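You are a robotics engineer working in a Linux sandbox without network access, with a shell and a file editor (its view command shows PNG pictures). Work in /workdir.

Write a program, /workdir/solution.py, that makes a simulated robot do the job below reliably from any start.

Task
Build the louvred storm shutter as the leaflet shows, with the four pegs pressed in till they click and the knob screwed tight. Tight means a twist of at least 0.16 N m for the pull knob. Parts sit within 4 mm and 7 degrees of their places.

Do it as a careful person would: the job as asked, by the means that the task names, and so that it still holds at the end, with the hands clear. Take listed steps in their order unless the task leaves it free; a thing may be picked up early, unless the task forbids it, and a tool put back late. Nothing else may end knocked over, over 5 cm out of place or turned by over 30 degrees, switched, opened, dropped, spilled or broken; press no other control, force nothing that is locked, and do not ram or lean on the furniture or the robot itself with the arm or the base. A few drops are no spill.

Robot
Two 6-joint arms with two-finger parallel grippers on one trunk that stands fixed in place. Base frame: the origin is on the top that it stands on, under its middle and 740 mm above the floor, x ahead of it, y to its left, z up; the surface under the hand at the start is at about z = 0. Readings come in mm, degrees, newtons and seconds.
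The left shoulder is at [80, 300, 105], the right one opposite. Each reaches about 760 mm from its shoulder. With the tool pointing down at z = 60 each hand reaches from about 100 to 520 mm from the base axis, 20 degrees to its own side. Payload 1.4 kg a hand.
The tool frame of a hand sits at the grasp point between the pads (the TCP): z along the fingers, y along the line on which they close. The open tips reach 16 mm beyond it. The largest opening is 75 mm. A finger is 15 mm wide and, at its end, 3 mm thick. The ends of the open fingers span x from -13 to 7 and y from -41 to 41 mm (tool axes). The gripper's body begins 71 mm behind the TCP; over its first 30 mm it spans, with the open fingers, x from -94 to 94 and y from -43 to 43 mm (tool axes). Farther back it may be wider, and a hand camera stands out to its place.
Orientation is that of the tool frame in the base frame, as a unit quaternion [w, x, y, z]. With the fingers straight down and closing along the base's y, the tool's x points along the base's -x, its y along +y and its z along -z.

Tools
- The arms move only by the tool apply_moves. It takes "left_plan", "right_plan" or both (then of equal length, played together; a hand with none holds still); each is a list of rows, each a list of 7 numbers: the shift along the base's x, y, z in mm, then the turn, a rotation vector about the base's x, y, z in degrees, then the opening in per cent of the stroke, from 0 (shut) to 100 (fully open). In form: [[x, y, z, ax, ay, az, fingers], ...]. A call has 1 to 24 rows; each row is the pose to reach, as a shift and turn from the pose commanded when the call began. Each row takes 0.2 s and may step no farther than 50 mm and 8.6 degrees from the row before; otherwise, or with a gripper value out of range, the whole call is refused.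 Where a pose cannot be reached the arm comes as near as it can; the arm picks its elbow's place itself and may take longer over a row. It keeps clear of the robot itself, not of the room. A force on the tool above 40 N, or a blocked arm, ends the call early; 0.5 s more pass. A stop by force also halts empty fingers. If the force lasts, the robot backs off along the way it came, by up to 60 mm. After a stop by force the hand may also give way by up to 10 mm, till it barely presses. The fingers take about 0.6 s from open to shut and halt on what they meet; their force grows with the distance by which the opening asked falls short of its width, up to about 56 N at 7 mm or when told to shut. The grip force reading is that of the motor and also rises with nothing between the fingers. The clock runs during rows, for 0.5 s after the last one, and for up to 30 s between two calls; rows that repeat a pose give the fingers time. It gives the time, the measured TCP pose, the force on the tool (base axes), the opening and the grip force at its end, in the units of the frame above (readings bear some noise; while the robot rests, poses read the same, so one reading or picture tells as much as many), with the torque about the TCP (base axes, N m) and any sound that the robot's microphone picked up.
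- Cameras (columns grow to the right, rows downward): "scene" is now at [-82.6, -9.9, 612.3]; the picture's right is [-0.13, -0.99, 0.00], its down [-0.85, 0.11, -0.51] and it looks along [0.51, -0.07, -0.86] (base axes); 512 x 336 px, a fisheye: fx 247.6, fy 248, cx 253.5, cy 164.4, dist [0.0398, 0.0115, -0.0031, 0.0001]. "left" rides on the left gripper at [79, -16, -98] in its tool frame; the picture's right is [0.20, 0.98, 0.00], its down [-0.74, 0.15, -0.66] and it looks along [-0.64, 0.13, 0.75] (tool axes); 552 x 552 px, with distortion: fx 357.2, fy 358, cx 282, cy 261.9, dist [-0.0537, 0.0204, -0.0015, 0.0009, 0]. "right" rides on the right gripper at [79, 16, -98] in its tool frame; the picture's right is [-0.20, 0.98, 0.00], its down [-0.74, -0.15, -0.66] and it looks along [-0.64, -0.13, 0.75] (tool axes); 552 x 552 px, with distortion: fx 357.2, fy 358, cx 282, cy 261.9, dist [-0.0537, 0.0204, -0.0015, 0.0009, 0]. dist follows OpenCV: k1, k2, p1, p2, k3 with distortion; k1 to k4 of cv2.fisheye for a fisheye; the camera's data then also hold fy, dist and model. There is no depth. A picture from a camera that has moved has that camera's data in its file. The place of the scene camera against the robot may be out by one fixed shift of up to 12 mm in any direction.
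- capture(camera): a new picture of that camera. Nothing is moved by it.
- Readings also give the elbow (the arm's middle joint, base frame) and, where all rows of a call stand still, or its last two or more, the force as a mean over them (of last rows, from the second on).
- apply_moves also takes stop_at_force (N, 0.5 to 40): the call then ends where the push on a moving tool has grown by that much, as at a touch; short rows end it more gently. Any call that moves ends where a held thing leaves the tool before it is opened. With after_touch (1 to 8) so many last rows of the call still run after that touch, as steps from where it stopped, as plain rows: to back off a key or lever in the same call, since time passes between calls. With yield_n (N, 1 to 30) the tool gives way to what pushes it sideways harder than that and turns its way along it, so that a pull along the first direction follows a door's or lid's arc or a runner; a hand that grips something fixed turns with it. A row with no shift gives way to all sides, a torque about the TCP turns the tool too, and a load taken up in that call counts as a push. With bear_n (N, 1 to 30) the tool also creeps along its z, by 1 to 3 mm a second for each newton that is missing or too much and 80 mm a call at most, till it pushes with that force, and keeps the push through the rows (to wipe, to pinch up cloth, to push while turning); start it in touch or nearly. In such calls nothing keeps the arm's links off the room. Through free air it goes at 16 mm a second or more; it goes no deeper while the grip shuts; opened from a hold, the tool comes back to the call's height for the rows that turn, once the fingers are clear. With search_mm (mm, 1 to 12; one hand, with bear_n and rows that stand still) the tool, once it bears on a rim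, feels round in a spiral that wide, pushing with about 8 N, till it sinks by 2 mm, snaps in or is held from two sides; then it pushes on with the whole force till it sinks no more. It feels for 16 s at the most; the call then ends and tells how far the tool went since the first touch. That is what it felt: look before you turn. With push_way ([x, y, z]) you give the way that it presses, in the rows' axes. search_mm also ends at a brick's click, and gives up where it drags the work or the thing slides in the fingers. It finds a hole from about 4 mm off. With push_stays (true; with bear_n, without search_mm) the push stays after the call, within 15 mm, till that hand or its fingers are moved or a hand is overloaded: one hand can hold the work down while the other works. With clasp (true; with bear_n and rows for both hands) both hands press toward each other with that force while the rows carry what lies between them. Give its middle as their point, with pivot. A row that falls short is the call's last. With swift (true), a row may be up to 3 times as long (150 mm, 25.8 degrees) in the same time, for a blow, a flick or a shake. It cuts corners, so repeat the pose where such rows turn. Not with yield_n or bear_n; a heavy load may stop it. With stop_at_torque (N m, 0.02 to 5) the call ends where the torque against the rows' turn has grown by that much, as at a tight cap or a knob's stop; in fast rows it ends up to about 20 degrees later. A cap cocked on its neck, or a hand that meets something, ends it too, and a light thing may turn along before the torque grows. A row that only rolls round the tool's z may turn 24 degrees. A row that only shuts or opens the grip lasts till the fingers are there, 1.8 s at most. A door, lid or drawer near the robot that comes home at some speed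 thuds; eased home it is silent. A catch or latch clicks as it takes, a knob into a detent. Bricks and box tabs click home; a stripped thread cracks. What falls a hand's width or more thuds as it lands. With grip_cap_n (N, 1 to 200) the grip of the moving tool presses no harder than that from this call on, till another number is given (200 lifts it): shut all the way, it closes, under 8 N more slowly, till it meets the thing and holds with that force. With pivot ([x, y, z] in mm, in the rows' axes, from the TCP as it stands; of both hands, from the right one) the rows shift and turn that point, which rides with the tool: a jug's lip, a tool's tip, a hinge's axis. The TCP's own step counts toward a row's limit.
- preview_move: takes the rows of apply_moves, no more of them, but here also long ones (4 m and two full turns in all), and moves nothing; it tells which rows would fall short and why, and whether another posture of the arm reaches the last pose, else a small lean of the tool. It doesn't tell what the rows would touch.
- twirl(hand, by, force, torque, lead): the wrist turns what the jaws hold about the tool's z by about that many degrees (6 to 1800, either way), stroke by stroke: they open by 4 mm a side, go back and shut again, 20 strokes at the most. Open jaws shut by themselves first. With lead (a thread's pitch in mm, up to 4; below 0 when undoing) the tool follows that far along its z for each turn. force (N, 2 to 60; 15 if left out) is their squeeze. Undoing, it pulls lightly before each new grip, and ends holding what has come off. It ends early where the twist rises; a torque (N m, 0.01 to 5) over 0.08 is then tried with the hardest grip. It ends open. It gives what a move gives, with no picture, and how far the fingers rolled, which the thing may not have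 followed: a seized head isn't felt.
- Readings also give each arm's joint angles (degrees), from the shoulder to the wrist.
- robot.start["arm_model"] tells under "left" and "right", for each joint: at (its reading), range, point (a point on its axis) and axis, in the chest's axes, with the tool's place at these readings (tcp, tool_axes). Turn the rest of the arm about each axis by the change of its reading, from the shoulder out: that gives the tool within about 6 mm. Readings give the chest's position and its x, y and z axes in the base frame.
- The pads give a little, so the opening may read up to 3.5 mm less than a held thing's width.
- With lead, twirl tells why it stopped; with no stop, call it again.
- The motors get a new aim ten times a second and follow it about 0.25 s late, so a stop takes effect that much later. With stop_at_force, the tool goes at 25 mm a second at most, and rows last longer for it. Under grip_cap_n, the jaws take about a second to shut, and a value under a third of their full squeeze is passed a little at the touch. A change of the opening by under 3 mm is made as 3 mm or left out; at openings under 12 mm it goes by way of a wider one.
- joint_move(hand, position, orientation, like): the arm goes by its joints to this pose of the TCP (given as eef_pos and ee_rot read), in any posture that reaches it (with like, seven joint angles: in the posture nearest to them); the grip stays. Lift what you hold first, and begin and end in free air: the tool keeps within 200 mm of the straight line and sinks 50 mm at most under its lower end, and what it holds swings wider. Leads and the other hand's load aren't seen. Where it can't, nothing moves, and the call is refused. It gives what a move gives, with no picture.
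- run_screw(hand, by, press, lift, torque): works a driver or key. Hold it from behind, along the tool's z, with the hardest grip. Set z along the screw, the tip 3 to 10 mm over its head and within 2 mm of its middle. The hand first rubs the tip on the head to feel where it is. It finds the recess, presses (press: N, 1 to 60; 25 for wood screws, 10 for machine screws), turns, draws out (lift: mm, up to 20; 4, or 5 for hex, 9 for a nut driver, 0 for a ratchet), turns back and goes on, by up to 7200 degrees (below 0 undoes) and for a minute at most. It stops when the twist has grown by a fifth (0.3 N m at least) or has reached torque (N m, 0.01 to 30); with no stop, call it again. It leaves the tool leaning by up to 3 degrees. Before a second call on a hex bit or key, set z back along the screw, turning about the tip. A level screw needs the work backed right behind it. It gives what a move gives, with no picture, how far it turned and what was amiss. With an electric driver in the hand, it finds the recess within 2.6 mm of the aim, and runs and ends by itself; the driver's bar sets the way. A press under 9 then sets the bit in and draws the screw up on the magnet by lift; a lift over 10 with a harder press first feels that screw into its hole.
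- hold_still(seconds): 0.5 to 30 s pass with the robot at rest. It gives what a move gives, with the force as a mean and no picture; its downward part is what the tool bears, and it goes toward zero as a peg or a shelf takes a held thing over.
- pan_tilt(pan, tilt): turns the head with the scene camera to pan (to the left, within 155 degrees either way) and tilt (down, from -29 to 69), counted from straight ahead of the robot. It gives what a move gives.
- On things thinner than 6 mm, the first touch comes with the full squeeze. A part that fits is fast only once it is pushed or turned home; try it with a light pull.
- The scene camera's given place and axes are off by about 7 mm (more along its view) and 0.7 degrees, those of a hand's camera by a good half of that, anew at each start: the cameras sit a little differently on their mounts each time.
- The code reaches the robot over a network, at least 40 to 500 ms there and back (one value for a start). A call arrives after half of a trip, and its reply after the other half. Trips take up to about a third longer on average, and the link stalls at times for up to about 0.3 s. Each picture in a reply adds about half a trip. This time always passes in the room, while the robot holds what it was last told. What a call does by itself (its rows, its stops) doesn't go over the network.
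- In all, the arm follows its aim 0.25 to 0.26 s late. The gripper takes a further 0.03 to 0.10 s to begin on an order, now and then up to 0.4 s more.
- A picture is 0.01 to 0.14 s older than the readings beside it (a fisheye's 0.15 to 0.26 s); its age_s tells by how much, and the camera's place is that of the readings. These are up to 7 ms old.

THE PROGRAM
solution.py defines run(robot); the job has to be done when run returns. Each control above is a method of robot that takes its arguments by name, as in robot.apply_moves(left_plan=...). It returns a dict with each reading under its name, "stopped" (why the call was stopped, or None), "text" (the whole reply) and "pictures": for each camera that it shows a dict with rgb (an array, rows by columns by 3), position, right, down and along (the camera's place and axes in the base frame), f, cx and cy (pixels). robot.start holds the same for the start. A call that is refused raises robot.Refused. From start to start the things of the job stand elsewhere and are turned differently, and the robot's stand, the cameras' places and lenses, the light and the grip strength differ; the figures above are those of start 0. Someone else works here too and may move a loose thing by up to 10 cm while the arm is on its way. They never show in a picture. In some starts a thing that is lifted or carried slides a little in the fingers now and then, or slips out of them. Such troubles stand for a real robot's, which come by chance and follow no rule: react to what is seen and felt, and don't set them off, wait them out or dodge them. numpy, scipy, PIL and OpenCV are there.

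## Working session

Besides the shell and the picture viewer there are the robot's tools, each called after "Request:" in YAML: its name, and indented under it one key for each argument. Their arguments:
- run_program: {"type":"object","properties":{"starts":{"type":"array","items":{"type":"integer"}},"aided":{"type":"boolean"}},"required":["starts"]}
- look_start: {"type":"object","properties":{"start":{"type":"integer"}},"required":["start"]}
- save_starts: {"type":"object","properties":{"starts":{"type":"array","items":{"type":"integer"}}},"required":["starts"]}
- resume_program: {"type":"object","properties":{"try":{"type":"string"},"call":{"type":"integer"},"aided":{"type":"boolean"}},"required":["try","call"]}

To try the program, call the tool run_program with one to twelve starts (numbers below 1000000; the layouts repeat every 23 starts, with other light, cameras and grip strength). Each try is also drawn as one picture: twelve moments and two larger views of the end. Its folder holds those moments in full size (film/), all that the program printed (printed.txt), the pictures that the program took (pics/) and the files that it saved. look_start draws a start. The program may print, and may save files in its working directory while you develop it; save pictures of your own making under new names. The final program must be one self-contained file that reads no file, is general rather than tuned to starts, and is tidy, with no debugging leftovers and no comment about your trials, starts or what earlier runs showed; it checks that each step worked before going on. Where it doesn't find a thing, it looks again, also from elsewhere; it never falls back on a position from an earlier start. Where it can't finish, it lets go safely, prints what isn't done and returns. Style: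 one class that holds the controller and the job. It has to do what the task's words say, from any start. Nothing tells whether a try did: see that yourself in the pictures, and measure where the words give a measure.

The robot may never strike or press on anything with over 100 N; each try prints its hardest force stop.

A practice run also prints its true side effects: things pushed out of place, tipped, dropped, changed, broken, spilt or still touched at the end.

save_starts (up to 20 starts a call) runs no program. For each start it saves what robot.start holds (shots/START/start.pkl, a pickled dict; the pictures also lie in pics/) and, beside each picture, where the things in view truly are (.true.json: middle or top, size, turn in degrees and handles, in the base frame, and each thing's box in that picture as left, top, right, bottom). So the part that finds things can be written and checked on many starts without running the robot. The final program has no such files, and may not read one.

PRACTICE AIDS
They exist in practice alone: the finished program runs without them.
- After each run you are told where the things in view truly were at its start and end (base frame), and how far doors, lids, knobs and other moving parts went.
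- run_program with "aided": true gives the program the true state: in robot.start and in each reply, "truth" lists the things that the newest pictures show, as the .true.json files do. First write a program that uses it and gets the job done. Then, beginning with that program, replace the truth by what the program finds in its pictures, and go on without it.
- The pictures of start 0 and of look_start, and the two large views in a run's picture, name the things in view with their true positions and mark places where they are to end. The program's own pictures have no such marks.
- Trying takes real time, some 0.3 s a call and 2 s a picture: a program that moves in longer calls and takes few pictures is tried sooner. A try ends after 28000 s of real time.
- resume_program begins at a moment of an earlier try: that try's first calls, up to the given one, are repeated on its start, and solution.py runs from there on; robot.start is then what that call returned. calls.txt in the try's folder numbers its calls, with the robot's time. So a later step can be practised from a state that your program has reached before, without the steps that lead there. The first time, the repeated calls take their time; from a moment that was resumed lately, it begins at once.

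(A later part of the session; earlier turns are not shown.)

```bash
cd /workdir/dev; cat p6_seeing.py
```

```text
    # ------------------------------------------------------------ measuring with the hands' cameras

    def gripper(self, arm):
        key = arm.hand, round(arm.width)
        if key not in self.grippers:
            self.grippers[key] = Shape("dark", gripper_solids(*key), 2.0)
        return self.grippers[key]

    def photograph(self, arm):
        data = self.robot.capture(camera=arm.hand)["pictures"][arm.hand]
        picture = Picture(data, arm.pose() @ arm.mount, self.balances.get(arm.hand))
        self.balances[arm.hand] = picture.balance
        return picture

    def find_mount(self, arm, picture):
        """Places the camera on its gripper by the fingers' outline, the camera's place being the better known."""
        mount = picture.pose = nominal_mount(arm.hand)
        lever = carried(-mount[:3, 3])
        doubt = lever @ spread(mount, 4, 0.3) @ lever.T
        starts = np.vstack([np.zeros(3), 6 * np.eye(3), -6 * np.eye(3)])
        fits = [picture.fit(self.gripper(arm), np.eye(4), doubt, reach=30, start=shift(s)) for s in starts]
        best = max(fits, key=lambda fit: fit.count)
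        best = picture.fit(self.gripper(arm), np.eye(4), doubt, reach=6, start=best.pose)
        arm.mount = inverse(best.pose) @ mount
        picture.pose = arm.pose() @ arm.mount
        return best.count > 80

    def screens(self, picture, thing):
        """The shapes and poses of whatever may hide a part of the thing."""
        eye, near = picture.pose[:3, 3], []
        sight = unit(thing.pose[:3, 3] - eye)
        for each in self.things:
            to = each.pose[:3, 3] - eye
            if (each is not thing and each.shape not in (TRUNK, WALL, HOLDER, REST) and (each.sure or each.shape is not BLOCK)
                    and length(cross(to, sight)) < each.shape.radius + thing.shape.radius):
                near.append((each.shape, each.pose))
        return near + [(self.gripper(arm), arm.pose()) for arm in self.arms]

    def best_fit(self, picture, thing, doubt, tries=16, start=None):
        """Fits the thing from its pose or a start and, while that is poor, from others that the doubt allows."""
        others, scale = self.screens(picture, thing), [1, 1, 1] + [thing.shape.radius / 80] * 3
        mm = math.sqrt(np.linalg.eigvalsh(doubt * np.outer(scale, scale))[-1])
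        pixels = mm * picture.K[0, 0] / length(thing.pose[:3, 3] - picture.pose[:3, 3])
        reach = min(max(2.5 * pixels, 7.0), 30.0)
        fit = picture.fit(thing.shape, thing.pose, doubt, others, reach if start is None else 6, start)
        for _ in range(min(int(pixels / 1.5), tries)):
            if fit.share > 0.8 and fit.count > thing.shape.enough:
                break
            start = nudged(thing.pose, self.random.multivariate_normal(np.zeros(6), doubt))
            fit = max(fit, picture.fit(thing.shape, thing.pose, doubt, others, reach, start), key=Fit.worth)
        return fit

    def measure(self, arm, picture, thing, doubt, share=0.55, start=None):
        """Fits the thing in a hand's picture, and divides the correction between it and the arm's errors.

        doubt is the covariance of the thing's own pose. Gives the fit, or None if the thing is not there.
        """
        slopes = arm.slopes(thing.pose[:3, 3]) * (thing is not arm.load)
        total = slopes @ arm.doubt @ slopes.T + doubt
        fit = self.best_fit(picture, thing, total, start=start)
        if thing.shape in (SLAT, STRIP) and fit.ends < 0.6 and fit.share > 0.3:
            along, others, slid = np.append(fit.pose[:3, 0], np.zeros(3)), self.screens(picture, thing), fit
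            slack = np.outer(along, along) * 25 ** 2
            for mm in sorted(range(-57, 58, 3) if fit.amiss > 4 else (-18, -9, 9, 18), key=abs):
                trial = picture.fit(thing.shape, thing.pose, total + slack, others, 5.9, nudged(fit.pose, along * mm))
                if trial.ends > max(fit.ends + 0.2, 0.4) and trial.worth() > slid.worth():
                    slid = trial
                if slid.ends > 0.8:
                    break
            if slid is not fit:
                fit, doubt, total = slid, doubt + slack, total + slack
        if fit.share < share or fit.count < thing.shape.enough / (2 if thing is arm.load else 1):
            return None
        seen = inverse(picture.pose) @ fit.pose
        for _ in range(2):
            pull = np.linalg.solve(total, gap(thing.pose, picture.pose @ seen))
            if thing is not self.frame:
                thing.pose, thing.sure = nudged(thing.pose, doubt @ pull), True
            for each in self.arms:
                if each.load is thing:
                    each.hold = inverse(each.pose()) @ thing.pose
            arm.correct(-arm.doubt @ slopes.T @ pull)
            picture.pose = arm.pose() @ arm.mount
        gain = fit.evidence @ np.linalg.inv(np.eye(6) + total @ fit.evidence)
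        arm.doubt -= arm.doubt @ slopes.T @ gain @ slopes @ arm.doubt
        arm.doubt = (arm.doubt + arm.doubt.T) / 2
        return fit

    def see_frame(self, arm, picture):
        return self.measure(arm, picture, self.frame, spread(self.frame.pose, 0.15, 0.04))

    def see_load(self, arm, picture):
        """Measures how the load sits in the fingers, between whose pads it can slide and turn."""
        T = arm.pose()
        lever = carried(arm.load.pose[:3, 3] - apply(T, PAD))
        for loose, share in ((1, 0.72), (4, 0.75), (1, 0.55), (4, 0.6)):
            doubt = spread(T, [2 * loose, 0.3, 2 * loose], [0.6 * loose ** 2, 2 * loose, 0.4])
            if self.measure(arm, picture, arm.load, lever @ doubt @ lever.T, share):
                return True
        return False

    def viewpoint(self, arm, points, distance, avoid=()):
        """Joint angles from which the hand's camera has a free view of the points, or None."""
        point = points.mean(0)
        camera = combined([shift(-Z * distance * far) for far in (0.7, 1.0, 1.3, 1.7)], fan(X, (-20, 0, 20)),
                          turn(Y * 20) @ shift(-arm.mount[:3, 3]))
        tools = combined(shift(point), fan(Z, range(0, 360, 30)), fan(Y, (-5, -20, -35, -50, -65)), DOWN,
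                         fan(Z, range(0, 360, 45)), camera)
        postures, cameras = arm.joints(tools, rough=True), tools @ arm.mount
        sights, local = point - cameras[:, :3, 3], (points - cameras[:, None, :3, 3]) @ cameras[:, :3, :3]
        far, outside = np.linalg.norm(sights, axis=1), np.abs(local[..., :2] / local[..., 2:] + [0, 0.35]) - [0.65, 0.3]
        costs = (4 * np.abs(far / distance - 1) + 4 * sights[:, 2] / far + np.linalg.norm(postures - arm.q, axis=1) / 100
                 + 10 * np.maximum(outside, 0).max((1, 2)) + 4 * np.abs(local[..., 0] / local[..., 2]).min(1))
        for used in avoid:
            costs += 3 * np.exp(-np.linalg.norm(postures - used, axis=1) / 50)
        usable, room = np.flatnonzero(joint_room(postures) > 8), self.room(arm)
        big = [thing for thing in self.things if thing.shape in (LEAFLET, TRUNK, FRAME)]
        for n in usable[np.argsort(costs[usable])][:200]:
            if (all(thing.shape.hit(thing.pose, point - sights[n], sights[n:n + 1] / far[n])[0][0] > far[n] - 3
                    for thing in big) and room.clearance(postures[n], arm.width, arm.cargo()) > 35):
                return postures[n]
        return None

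    def calibrate(self, arm):
        """Learns the camera's mount and the arm's errors from several views of the frame."""
        used, good, mounted = [], 0, False
        for distance in (300, 230, 260, 200, 330, 280, 240):
            goal = self.viewpoint(arm, self.frame.pose[None, :3, 3] + RAIL_TOP * Z, distance, used)
            if goal is None:
                continue
            used.append(goal)
            self.travel(arm, goal)
            picture = self.photograph(arm)
            mounted = mounted or self.find_mount(arm, picture)
            good += mounted and self.see_frame(arm, picture) is not None
            if good == 3:
                return
        raise Setback(f"the {arm.hand} camera does not make out the frame")

    # ------------------------------------------------------------ finding things

    def all_of(self, kind):
        return [thing for thing in self.things if thing.shape is kind]

    def loose(self, kind):
        """The known parts of a kind that are neither in their seats nor in a hand."""
        taken = [seat.part for seat in self.seats] + [arm.load for arm in self.arms]
        return [part for part in self.all_of(kind) if part not in taken]

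    def forget(self, part):
        self.things.remove(part)
        self.mirages.append(part)

    def lose(self, part):
        """Forgets a part that has to be found again before any other of its kind is used."""
        self.forget(part)
        self.lost.add(part.shape)

    def on_frame(self, point):
        return (np.abs(apply(inverse(self.frame.pose), point)[:2]) < [120, 175]).all()

    def plan_view(self, picture, colour, level):
        """A map of how surely the cells at this height show the colour where no known thing accounts for it."""
        cells, eye = MAP + level * Z, picture.pose[:3, 3]
        pixels = picture.project(cells)
        shown = picture.shows(pixels, 1) & self.bench & (np.linalg.norm(cells - eye, axis=2) < 3 * (eye[2] - level))
        view = np.where(shown, picture.sample(picture.mask(colour), pixels), np.float32(0.15))
        marked = (view > 0.2) & (colour != "wood")
        balls = np.vstack([arm.balls(arm.q, arm.width)[0 if picture.fisheye else TOOL_BALLS:] for arm in self.arms])
        points, centres = cells[marked], balls[:, :3] - eye
        ahead = (points - eye) @ centres.T / np.linalg.norm(points - eye, axis=1)[:, None]
        covered = ((ahead > 0) & ((centres ** 2).sum(1) - ahead ** 2 < (balls[:, 3] + 3) ** 2)).any(1)
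        for thing in self.things:
            if thing.shape in (LEAFLET, TRUNK):
                covered |= picture.hidden(points, [(thing.shape, thing.pose)], 0, 12 if thing.shape is LEAFLET else 35)
            elif thing.shape.colour == colour:
                covered |= picture.hidden(points, [(thing.shape, thing.pose)], -200, 4)
        view[marked] *= ~covered
        return view

    def matches(self, view, kind, rest):
        """For each cell of the map: how well the kind's outline fits there at best, and at which heading."""
        scores, headings = np.zeros_like(view), np.zeros_like(view)
        x, y, wide, high = cv2.boundingRect(cv2.erode((view > 0.4).astype(np.uint8), np.ones((2, 2))))
        border = int(kind.radius / CELL / 2) + 10
        window = np.s_[max(y - border, 0):y + high + border, max(x - border, 0):x + wide + border]
        for yaw in np.arange(-90, 270 if kind is PEG else 90, max(2.5, 400 / kind.radius)) if wide else ():
            score = cv2.filter2D(view[window], -1, kind.footprint(turn(Z * yaw) @ rest, CELL))
            headings[window][score > scores[window]] = yaw
            scores[window] = np.maximum(scores[window], score)
        return scores, headings

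    def make_out(self, arm, picture, kind, place):
        """The part that a hand's picture shows at a place on the map, on the bench or on something; or None."""
        eye, spot, trials = picture.pose[:3, 3], place[:3, 3], []
        rise, room = (eye - spot) / (eye[2] - spot[2]), Room(None, self.things)
        variants, perches = fan(Z, range(0, 360, 60 if kind is KNOB else 360)), [(0, 0), (14, 0), (RAIL_TOP, 0)]
        if not kind.round:
            variants = [shift(X * mm) for mm in (0, -10, 10, -22, 22)]
            perches += [(lift, side * math.degrees(lift / kind.radius)) for lift in (6, RAIL_TOP / 2) for side in (1, -1)]
        for variant, (lift, tilt), rest in itertools.product(variants, perches, kind.rests):
            pose = place @ variant @ turn(Y * tilt) @ rest
            pose[:3, 3] += rise * (rest[2, 3] + lift - spot[2]) - Z * rest[2, 3]
            thing = Thing(kind, pose)
            doubt = thing.doubt(4) if kind.round else thing.doubt(7) + spread(pose, 0, [10 * bool(tilt), 0, 0])
            doubt[:3, :3] += np.outer(rise, rise) * (8 if lift else 1) ** 2
            fit = self.best_fit(picture, thing, doubt, 3)
            afloat = lift > 0 and room.distances(apply(fit.pose, kind.points)).min() > 6
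            worth = fit.worth() * (1 + fit.ends) * (1 - 0.08 * (lift > 0) - (0.4 if kind.round else 0.1) * afloat)
            trials.append((worth * (fit.count > 2.5 * kind.enough), len(trials), thing, doubt, fit))
            if min(fit.share, fit.ends) > 0.88 and trials[-1][0]:
                break
        worth, _, thing, doubt, fit = max(trials)
        fit = worth and fit.share > 0.55 and self.measure(arm, picture, thing, doubt, start=fit.pose)
        if not fit:
            return None
        thing.ground()
        whole = picture.shows(picture.project(thing.bounds())).all()
        thing.shaky = not kind.round and not (whole and fit.share > 0.75 and fit.ends > 0.6)
        return thing

    def spot(self, picture, kind, arm=None):
        """Adds the missing things of a kind that a picture shows: roughly, or closely in one from the arm."""
        if len(self.all_of(kind)) == kind.count:
            return
        rest = kind.rests[0]
        corners = apply(rest, kind.corners)
        level = rest[2, 3] if kind in PARTS else corners[:, 2].max()
        scores, headings = self.matches(self.plan_view(picture, "bright" if kind is RACK else kind.colour, level), kind, rest)
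        for mirage in self.mirages:
            if mirage.shape is kind and not arm:
                scores[np.linalg.norm(MAP - mirage.pose[:3, 3], axis=2) < 30] *= 0.6
        for _ in range(kind.count + 3):
            cell = np.unravel_index(scores.argmax(), scores.shape)
            if scores[cell] < 0.27 or len(self.all_of(kind)) == kind.count:
                return
            place = shift(MAP[cell]) @ turn(Z * headings[cell])
            thing = self.make_out(arm, picture, kind, shift(level * Z) @ place) if arm else Thing(kind, place @ rest)
            local, margin = apply(inverse(place), MAP)[..., :2], 8 if arm else 20
            if thing is None:
                scores[np.linalg.norm(local, axis=2) < 4 + kind.radius / 6] = 0
            else:
                thing.score = scores[cell]
                scores[((local > corners.min(0)[:2] - margin) & (local < corners.max(0)[:2] + margin)).all(2)] = 0
                self.things.append(thing)

    def spot_again(self, arm, picture, part):
        """Looks all over a close picture for a part that is not where it was thought to be; gives whether it is in it."""
        self.things.remove(part)
        known, part.sure = len(self.things), False
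        self.spot(picture, part.shape, arm)
        found = self.things[known:]
        for each in found:
            each.shaky &= length(each.pose[:3, 3] - part.pose[:3, 3]) > 20
        self.things += [] if found else [part]
        return bool(found)

    def overview(self):
        """A picture of the whole bench from the scene camera, with the arms raised out of its way."""
        pan, azimuth = next(self.outlooks)
        for arm in self.arms:
            if self.frame is None:
                self.follow(arm, [arm.q - [0, 20 * (arm.q[1] > 0), 0, 0, 0, 0], RAISED])
            else:
                self.travel(arm, np.append(azimuth, RAISED[1:]))
        self.robot.pan_tilt(pan=pan, tilt=56)
        self.robot.hold_still(seconds=0.5)
        data = self.robot.capture(camera="scene")["pictures"]["scene"]
        return Picture(data, pose_of(data["position"], data["right"], data["along"]))

    def find_room(self, picture):
        """Finds the bench's ends, with the wall at the right one, and the leaflet that stands at its back."""
        self.things, self.bench = self.things[:1], np.ones_like(self.bench)
        wood = self.plan_view(picture, "wood", 0)[(MAP[:, 0, 0] > 150) & (MAP[:, 0, 0] < 600)].mean(0)
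        ends = MAP[0, np.convolve(wood > 0.5, np.ones(9), "same") > 4, 1]
        if len(ends) < 2:
            raise Setback("the bench is not to be seen")
        self.bench = (MAP[..., 1] > ends[0] + 10) & (MAP[..., 1] < ends[-1] - 10)
        self.bench &= Room(None, self.things).distances(MAP.reshape(-1, 3)).reshape(self.bench.shape) > 10
        self.things.append(Thing(WALL, shift(ends[0] * Y)))
        white = (self.plan_view(picture, "white", 0) > 0.5) & (MAP[..., 0] > 380)
        white = cv2.morphologyEx(white.astype(np.uint8), cv2.MORPH_OPEN, np.ones((5, 5)))
        hulls = [cv2.convexHull(each) for each in cv2.findContours(white, cv2.RETR_EXTERNAL, cv2.CHAIN_APPROX_NONE)[0]]
        if hulls:
            columns, rows = cv2.approxPolyDP(max(hulls, key=cv2.contourArea), 5, True)[:, 0].T
            corners = MAP[rows, columns]
            a, b = max(zip(corners, np.roll(corners, -1, 0)), key=lambda edge: edge[1][1] - edge[0][1])
            if length(b - a) > 250:
                self.things.append(Thing(LEAFLET, pose_of((a + b) / 2, a - b, Z) @ turn(X * -30)))

    def find_frame(self, picture):
        """Places the frame on the bench, and gives by how much the camera has it too high."""
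        self.spot(picture, FRAME)
        for frame in self.all_of(FRAME):
            rise = unit(picture.pose[:3, 3] - frame.pose[:3, 3])
            doubt = spread(frame.pose, 6, [0.5, 0.5, 3])
            doubt[:3, :3] += np.outer(rise, rise) * 15 ** 2
            fit = self.best_fit(picture, frame, doubt)
            if fit.share > 0.4:
                self.frame, frame.pose = frame, pose_of(fit.pose[:3, 3] * [1, 1, 0], fit.pose[:3, 0], Z)
                self.things += [Thing(BATTENS, frame.pose), Thing(STUD, frame.pose)]
                return fit.pose[2, 3]
        raise Setback("the frame is not to be seen")

    def survey(self):
        """Finds the room, the frame and whatever else the scene camera shows."""
        picture = self.overview()
        if self.frame is None:
            self.find_room(picture)
            self.scene_error = self.find_frame(picture)
        picture.pose[2, 3] -= self.scene_error
        for kind in (STRIP, PEG, KNOB) + (() if self.slots else (RACK,)):
            self.spot(picture, kind)
        for kind in (BLOCK, REST):
            known = self.all_of(kind)
            self.things = [thing for thing in self.things if thing.shape is not kind]
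            self.spot(picture, kind)
            if known and (known[0].sure or all(thing.score < known[0].score for thing in self.all_of(kind))):
                self.things = [thing for thing in self.things if thing.shape is not kind] + known

    def unpack(self, rack):
        """Takes note of the single slats in the rack and of their holder."""
        self.things.remove(rack)
        self.slots = [rack.pose @ slot for slot in RACK_SLOTS]
        self.things += [Thing(HOLDER, rack.pose)] + [Thing(SLAT, slot) for slot in self.slots]

    def face(self, points, distance):
        """Points a free hand's camera at the points, from a fresh side; gives that arm, or None."""
        for arm in sorted(self.arms, key=lambda arm: length(points.mean(0) - arm_base(arm.hand))):
            goal = None if arm.load else self.viewpoint(arm, points, distance, arm.views[-2:])
            if goal is not None:
                arm.views.append(goal)
                self.travel(arm, goal)
                return arm
        return None

    def look_at(self, point, distance, target=None):
        """Looks at a point with a free hand's camera, and brings the things round it up to date."""
        arm = self.face(target.bounds() if target else point[None], distance)
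        if arm is None:
            return
        picture = self.photograph(arm)
        self.see_frame(arm, picture)
        for thing in [thing for kind in (RACK, *PARTS, BLOCK, REST) for thing in self.loose(kind)]:
            middle = thing.pose[None, :3, 3]
            plain = (picture.shows(picture.project(middle), 60)[0] and length(middle - point) < 200
                     and not picture.hidden(middle + 5 * Z, self.screens(picture, thing), 12, 3)[0])
            if thing is target or plain and (thing.shape.round or thing.shape in (BLOCK, REST)):
                vague = thing.shape in (STRIP, PEG, KNOB) and not thing.sure
                if not vague and self.measure(arm, picture, thing, thing.doubt(3 if thing.sure else 8)):
                    if thing.shape is RACK:
                        self.unpack(thing)
                elif thing.shape not in (BLOCK, REST):
                    self.forget(thing)
        for kind in PARTS if self.slots else PARTS[1:]:
            self.spot(picture, kind, arm)
        for slat in [Thing(SLAT, slot) for slot in self.slots]:
            if (len(self.all_of(SLAT)) < SLAT.count and all(length(gap(slat.pose, each.pose)[:3]) > 15 for each in self.all_of(SLAT))
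                    and self.measure(arm, picture, slat, slat.doubt(3))):
                self.things.append(slat)

    def seek(self, kind):
        """Looks for a missing part: where one was last, then from above, then close up all over the bench."""
        known = len(self.loose(kind))
        points = [point + 10 * Z for point in MAP[60:380:95, 50::100][self.bench[60:380:95, 50::100]]]
        last = next((part for part in reversed(self.mirages) if part.shape is kind), self.frame)
        near = last.pose[:3, 3] * [1, 1, 0] + 10 * Z
        for point in [near, None, near + RAIL_TOP * Z, *sorted(points, key=lambda point: length(point - near))]:
            if point is None:
                self.survey()
            else:
                self.look_at(point, 280)
            if len(self.loose(kind)) > known:
                return
        raise Setback(f"a {kind.name} is nowhere to be seen")
```

```bash
cd /workdir/dev; cat p8_build.py
```

```text
    # ------------------------------------------------------------ seating the parts

    def sight(self, arm, strict=True):
        """Measures the load against the frame; gives whether the frame was made out."""
        picture = self.photograph(arm)
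        if not self.see_load(arm, picture) and strict:
            raise Setback(f"the {arm.hand} camera does not make out the {arm.load.shape.name} in the hand")
        return self.see_frame(arm, picture) is not None

    def line_up(self, arm, goal, tolerance):
        """Brings the load to the goal by eye; a fine approach follows a coarse one, which has to show the frame."""
        seen = tolerance < 2
        for count in range(6):
            seen |= self.sight(arm)
            corners = arm.load.shape.corners
            miss = np.linalg.norm(apply(arm.load.pose, corners) - apply(goal, corners), axis=1).max()
            print('  miss', round(miss, 1), gap(arm.load.pose, goal))
            self.settle(arm, goal @ inverse(arm.hold), min(max(tolerance / 2, 0.8), 2))
            if length(gap(arm.load.pose, goal)[:3]) > 10:
                break
            if seen and miss < tolerance + 0.4 * count:
                return
        raise Setback(f"the {arm.load.shape.name} does not line up")

    def lower(self, arm, goal, up, pace=0.25):
        """Takes the load to the goal, and gives by how much it stays short of it."""
        self.glide(arm, goal @ inverse(arm.hold), pace, free=False)
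        print('  lowered', gap(goal, arm.load.pose))
        return (arm.load.pose[:3, 3] - goal[:3, 3]) @ up

    def deepest(self, arm, home, up, opening, least):
        """How far short of home the load has to be let go, for the fingers to open freely."""
        room = self.room(arm)
        return next((short for short in np.arange(least, 20, 0.5)
                     if room.clearance(arm.joints(shift(up * short) @ home @ inverse(arm.hold)), opening) > 1), 20)

    def leave(self, arm, seat, opening):
        """Lets the load go in its seat."""
        seat.part = arm.load
        self.let_go(arm, opening)

    def inspect(self, seat, arm=None):
        """Measures the part in the seat, if need be from other sides; one that is too far off counts as loose."""
        part, (doubt, limits) = seat.part, SEATED[seat.kind]
        for view in range(4):
            if view or arm is None:
                arm = self.face(part.bounds(), 200 if part.shape.round else 280) or arm or self.arms[0]
            picture = self.photograph(arm)
            self.see_frame(arm, picture)
            if self.measure(arm, picture, part, spread(seat.home, *doubt) + part.doubt(2.5 * view + 0.1)):
                print('  seated', seat.misfit())
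                if (np.abs(seat.misfit()) < limits).all():
                    return
                if view:
                    break
        else:
            self.lose(part)
        seat.part = None
        raise Setback(f"the {part.shape.name} is not in its seat")

    def insert_slat(self, arm, seat, goal):
        """Dips one end of the slat between the rails and draws it against its rail, so that the other end clears."""
        slat, up = arm.load, seat.up
        home = seat.home @ inverse(seat.pose) @ goal
        under = -home[:3, 1] * np.sign(home[2, 1])

        def staged(end, short, ahead, lean, sink):
            return nudged(home, np.append(short * up + ahead * end + sink * under, lean * cross(up, end)))

        ends = np.outer([1, -1], home[:3, 0] * np.sign(inverse(arm.hold)[0, 3]))
        end = min(ends, key=lambda end: self.ease(arm, staged(end, 72, -3, 5, 1) @ inverse(arm.hold)) - end @ ends[0] / 2)
        self.travel(arm, arm.joints(staged(end, 72, -3, 5, 1) @ inverse(arm.hold)))
        for _ in range(3):
            self.line_up(arm, staged(end, 68, -3, 5, 1), 6)
            for stage in ((56, -3, 5, 1), (56, 5.5, 5, 1), (46, 4, 0, 1.5), (30, 0.5, 0, 0.5)):
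                self.lower(arm, staged(end, *stage), up, 0.2)
            self.sight(arm, self.fussy)
            shorts = (apply(slat.pose @ inverse(home), home[:3, 3] + 98 * ends) - home[:3, 3]) @ up
            print('  now', gap(home, slat.pose), shorts)
            if shorts.max() < 39:
                break
            self.lower(arm, staged(end, 68, 0, 0, 0), up)
        else:
            raise Setback("the slat does not go into its slots")
        self.lower(arm, shift(up * self.deepest(arm, home, up, 12, 8)) @ home, up)
        self.leave(arm, seat, 14)
        slat.pose = home
        self.rise(arm, 50 * up)

    def lay_strip(self, arm, seat, goal):
        """Sets the strip's near end down, draws it against the end rail, and then lowers the far end."""
        strip, home = arm.load, seat.home @ inverse(seat.pose) @ goal
        near = home[:3, 0] * np.sign(inverse(arm.hold)[0, 3])
        inward = unit((self.frame.pose[:3, 3] - home[:3, 3]) * [1, 1, 0])
        heel = shift(home[:3, 3] + 147 * near - 6 * Z)

        def staged(rise, ahead, aside, lean):
            return shift(rise * Z + ahead * near + aside * inward) @ heel @ turn(cross(Z, near) * lean) @ inverse(heel) @ home

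        self.travel(arm, arm.joints(staged(40, -5, 3, 3) @ inverse(arm.hold)))
        for _ in range(3):
            self.line_up(arm, staged(18, -5, 3, 3), 3)
            for stage in ((1.5, -5, 3, 3), (1.5, 4, 2.5, 3), (2, 3.5, 2.5, -0.7), (2, 2, 0.3, -0.7)):
                self.lower(arm, staged(*stage), Z, 0.15)
            self.sight(arm, self.fussy)
            ends = apply(strip.pose @ inverse(home), heel[:3, 3] - np.outer([0, 294], near))
            print('  now', gap(home, strip.pose), ends[:, 2])
            if (ends[:, 2] < [RAIL_TOP - 2, RAIL_TOP - 3.5]).all():
                break
            self.lower(arm, staged(18, 0, 3, 3), Z)
        else:
            raise Setback("the cover strip does not go down between the rails")
        self.leave(arm, seat, 28)
        strip.pose = home
        self.glide(arm, shift(45 * Z + 25 * near) @ arm.pose(), 0.5)

    def strip_offset(self, arm, home):
        """By how much the strip's hole lies beside the frame's hole under this peg."""
        strip = min(self.all_of(STRIP), key=lambda strip: length(strip.pose[:3, 3] - home[:3, 3]))
        self.measure(arm, self.photograph(arm), strip, spread(strip.pose, [0.7, 0.7, 0.2], [0.2, 0.05, 0.2]))
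        holes = apply(strip.pose, np.outer([-136.2, 136.2], X))
        return min((holes - home[:3, 3]) * [1, 1, 0], key=length)

    def start_peg(self, arm, seat, goal):
        """Feeds the peg through the strip's hole, pecking round if need be, and stands it in the frame's."""
        peg, home = arm.load, seat.home @ inverse(seat.pose) @ goal
        self.travel(arm, arm.joints(shift(Z * 60) @ home @ inverse(arm.hold)))
        self.line_up(arm, shift(Z * 42) @ home, 8)
        self.clicked = False
        offset, across = self.strip_offset(arm, home), arm.pose()[:3, 1] * [1, 1, 0]
        print('  offset', offset)
        pecks = np.array([[0, 0], [2.3, 0], [-2.3, 0], [0, 2], [0, -2], [4.6, 0], [-4.6, 0]]) @ [cross(across, Z), across]
        for peck in pecks:
            self.line_up(arm, shift(offset + peck + Z * 30) @ home, 1.2)
            stuck = self.lower(arm, shift(offset + peck + Z * 15) @ home, Z, 0.08)
            if stuck < 4 or stuck < 8 and self.lower(arm, shift(offset + peck + Z * 12) @ home, Z, 0.08) < 6:
                break
            self.lower(arm, shift(offset + peck + Z * 28) @ home, Z)
        else:
            raise Setback("the peg does not find the strip's hole")
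        short = self.deepest(arm, home, Z, 24, 8)
        for peck in pecks:
            self.settle(arm, shift(peck + Z * 16) @ home @ inverse(arm.hold), 0.8)
            self.lower(arm, shift(peck + Z * short) @ home, Z, 0.08)
            self.sight(arm, False)
            print('  in hole', short, gap(home, peg.pose))
            if peg.pose[2, 3] - home[2, 3] < max(PEG_STARTED, short + 1.5):
                break
        else:
            raise Setback("the peg does not find the frame's hole")
        self.leave(arm, seat, 28)
        peg.pose = shift(Z * 10) @ home
        self.glide(arm, shift(Z * 15) @ arm.pose() @ shift(-30 * Z), 0.4)

    def press_peg(self, seat):
        """Takes the peg's head from above and presses it straight down, harder and harder till it clicks."""
        peg, options = seat.part, []
        for arm in self.arms:
            room = self.room(arm, [peg])
            for T in combined(seat.home, ROLLS, [grasp.pose for grasp in PEG_PRESSES]):
                effort = self.effort(arm, room, T, [35 * Z], 30)
                if effort < math.inf:
                    levers = (carried(seat.home[:3, 3] - T[:3, 3]) @ jacobian(arm.hand, arm.joints(T)))[2]
                    options.append((effort + 2 * np.abs(levers[3:]).sum() + angle(T[:3, 2], -Z) / 10, len(options), arm, T, levers))
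        if not options:
            raise Setback("no hand can press the peg")
        arm, T, levers = min(options)[2:]
        print('  press with', arm.hand, min(options)[0], angle(T[:3, 2], -Z), levers)
        arm.opening = 30
        self.travel(arm, arm.joints(shift(40 * Z) @ T))
        picture = self.photograph(arm)
        self.see_frame(arm, picture)
        self.measure(arm, picture, peg, spread(peg.pose, 1, 2))
        print('  proud', seat.misfit()[2], gap(seat.home, peg.pose))
        self.glide(arm, shift(Z * seat.misfit()[2]) @ T)
        self.settle(arm, shift(Z * seat.misfit()[2]) @ T)
        self.grip(arm, 0)
        print('  width', arm.width)
        for newtons in range(4, 29, 3):
            height = gap(T, arm.pose())[2]
            if self.clicked or height < -7 or not 12 < arm.width < 18:
                break
            q = arm.joints(shift(Z * (height - 1)) @ T)
            lead = np.degrees(-newtons * np.degrees(levers) / 1000 / arm.STIFFNESS)
            reply = self.sweep(arm, [q + arm.lag(q, np.sign(lead) * (np.abs(lead) > 0.1)) + lead], 0.2)
            print('  press', newtons, gap(T, arm.pose()), reply[arm.hand + '_wrist_force'])
        self.sweep(arm, [arm.q], 0.5)
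        self.grip(arm, 30)
        self.glide(arm, shift(35 * Z) @ T, free=False)
        peg.pose = seat.home if self.clicked else peg.pose
        self.inspect(seat, arm)
        if seat.misfit()[2] > 5 or not self.clicked:
            arm.barred.append(arm.joints(T))
            raise Setback("the peg has not clicked")

    def stroke(self, arm, seat):
        """The longest run of tool poses, 5 degrees apart, by which the arm can turn the knob on its stud."""
        upright = pose_of(seat.home[:3, 3] + KNOB_GRIP * Z, arm_base(arm.hand) - seat.home[:3, 3], -Z)
        tools, room = upright @ fan(Z, range(-150, 151, 5)), self.room(arm, self.all_of(KNOB))
        free = [self.effort(arm, room, T, [6 * Z], 44) < math.inf for T in tools]
        runs = [[n for n, _ in run] for usable, run in itertools.groupby(enumerate(free), lambda each: each[1]) if usable]
        tools = tools[max(runs, key=len, default=[])]
        ends = np.flatnonzero(self.ease(arm, shift(35 * Z) @ tools) < math.inf)
        return tools[ends[0]:ends[-1] + 1] if len(ends) else tools[:0]

    def roll(self, arm, tools, height, free=False):
        """Takes the tool through these poses, raised by the height; gives the torque then felt about the vertical."""
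        reply = self.follow(arm, [arm.joints(shift(height * Z) @ T) for T in tools], free=free)
        return abs(reply[arm.hand + "_torque"][2])

    def start_knob(self, arm, seat, goal):
        """Sets the knob on its stud, turns it back to find the thread, and then gives it a first turn."""
        knob, tools = arm.load, self.stroke(arm, seat)
        if len(tools) < 10:
            raise Setback("the hand has no room to turn the knob")
        first = int(np.argmin(self.ease(arm, shift(35 * Z) @ tools) - tools[:, :3, 0] @ self.frame.pose[:3, 1]))
        home = pose_of(seat.home[:3, 3], (tools[first] @ arm.hold)[:3, 0], Z)
        self.make_way(arm, arm.joints(tools, rough=True))
        self.travel(arm, arm.joints(shift(Z * 35) @ home @ inverse(arm.hold)))
        self.line_up(arm, shift(Z * 25) @ home, 8)
        self.line_up(arm, shift(Z * 14) @ home, 1.2)
        for peck in 1.2 * np.array([0 * X, 0 * X, X, -X, Y, -Y]):
            self.settle(arm, shift(peck + Z * 11) @ home @ inverse(arm.hold), 0.6)
            self.lower(arm, shift(peck + Z * 3) @ home, Z, 0.08)
            self.sight(arm, self.fussy)
            print('  on stud', gap(home, knob.pose))
            if knob.pose[2, 3] - home[2, 3] < 7.5:
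                break
        else:
            raise Setback("the knob does not find its stud")
        turns = tools @ inverse(tools[first]) @ home @ inverse(arm.hold)
        self.roll(arm, turns[first::-1], 4)
        self.roll(arm, turns, 3.5)
        self.leave(arm, seat, 44)
        knob.pose = shift(Z * 5.5) @ home
        self.glide(arm, shift(Z * 25) @ arm.pose())

    def screw_knob(self, seat):
        """Runs the knob down with a light grip that slips at the end, then turns it firmly till it is tight."""
        knob = seat.part
        arm, tools = max(((arm, self.stroke(arm, seat)) for arm in self.arms), key=lambda option: len(option[1]))
        if len(tools) < 10:
            raise Setback("no hand has room to turn the knob")
        arm.opening, before, friction, firm = 44, math.inf, 0.0, 0
        self.make_way(arm, arm.joints(tools, rough=True))
        self.travel(arm, arm.joints(shift(32 * Z) @ tools[0]))
        for _ in range(3600 // (5 * len(tools)) + 4):
            picture = self.photograph(arm)
            self.see_frame(arm, picture)
            if not self.measure(arm, picture, knob, spread(seat.home, [0.3, 0.3, 1], 0.5)):
                raise Setback("the knob is not to be made out on its stud")
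            height = seat.misfit()[2]
            firm += firm > 0 or height < 2 and before - height < len(tools) / 180
            before = height
            self.settle(arm, shift(height * Z) @ tools[0], 2)
            self.grip(arm, 0, grip_cap_n=15 if not firm else 45 if firm < 3 else 200)
            for piece in np.array_split(np.arange(1, len(tools)), len(tools) // 3 if firm else 1):
                twist = self.roll(arm, tools[piece], height - 0.5) - friction
                print('  twist', round(height, 2), firm, round(twist, 2), friction)
                if firm and twist > TIGHT:
                    break
            self.grip(arm, 44)
            felt = self.roll(arm, tools[piece[-1]::-1], height, free=True)
            friction = friction if firm else felt
            if firm and twist > TIGHT:
                self.glide(arm, shift(30 * Z) @ arm.pose())
                self.inspect(seat, arm)
                return
        raise Setback("the knob does not come tight")

    # ------------------------------------------------------------ the job

    def lay_out_seats(self):
        """The seats in the leaflet's order."""
        F, lean = self.frame.pose, turn(X * SLOT_LEAN)
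        self.seats = [Seat(f"slat {n + 1}", SLAT, F @ shift([0, 102 - SLOT_PITCH * n, 23.9]) @ lean, (F @ lean)[:3, 2], 10, 62)
                      for n in range(SLAT.count)]
        self.seats += [Seat(f"cover strip {n + 1}", STRIP, F @ shift([x, 0, COMB_TOP + 6]) @ turn(Z * 90), Z, 5, 40)
                       for n, x in enumerate((89.25, -89.25))]
        self.seats += [Seat(f"peg {n + 1}", PEG, F @ shift(hole + 19.6 * Z), Z, 13, 45) for n, hole in enumerate(PEG_HOLES)]
        self.seats += [Seat("knob", KNOB, F @ shift([0, 159, RAIL_TOP + 14.8]), Z, 5, 35)]

    def recover(self, afresh):
        """After a setback: notes a part that was lost, gets the hands out of harm's way and, if asked, empties them."""
        for arm in self.arms:
            if arm.load and arm.width < arm.grasp.width - 4.5:
                self.lose(arm.load)
                arm.load = None
            with contextlib.suppress(Setback):
                if arm.pose()[2, 3] < 100:
                    self.rise(arm, 50 * steepest(arm.pose()))
            with contextlib.suppress(Setback):
                if arm.load and afresh:
                    self.set_aside(arm)

    def fill(self, seat):
        arm = None
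        if seat.part is None:
            insert = {SLAT: self.insert_slat, STRIP: self.lay_strip, PEG: self.start_peg, KNOB: self.start_knob}[seat.kind]
            arm, goal = self.fetch(seat)
            insert(arm, seat, goal)
        self.inspect(seat, arm)
        if seat.kind is PEG:
            self.press_peg(seat)
        if seat.kind is KNOB:
            self.screw_knob(seat)
        seat.done = True

    def persist(self, step, *arguments, tries=12):
        for count in range(1, tries + 1):
            self.fussy = count < 5
            try:
                return step(*arguments)
            except Setback as setback:
                print('SETBACK', setback)
                self.recover(afresh=count % 3 == 0)
                if count == tries:
                    raise

    def prepare(self):
        for arm in self.arms:
            self.reset_aim(arm)
        self.persist(self.survey)
        self.lay_out_seats()
        for arm in self.arms:
            self.persist(self.calibrate, arm)

    def build(self):
        try:
            self.prepare()
            for last, seat in zip(self.seats[:1] + self.seats, self.seats):
                if seat.kind is not last.kind:
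                    self.persist(self.survey)
                if not seat.done:
                    self.persist(self.fill, seat)
            print("The shutter is built.")
        except Setback as setback:
            print(f"Not done, as {setback}:", ", ".join(seat.name for seat in self.seats if not seat.done) or "all steps")
        for arm in self.arms:
            with contextlib.suppress(Setback):
                self.persist(self.travel, arm, RAISED, tries=3)
```

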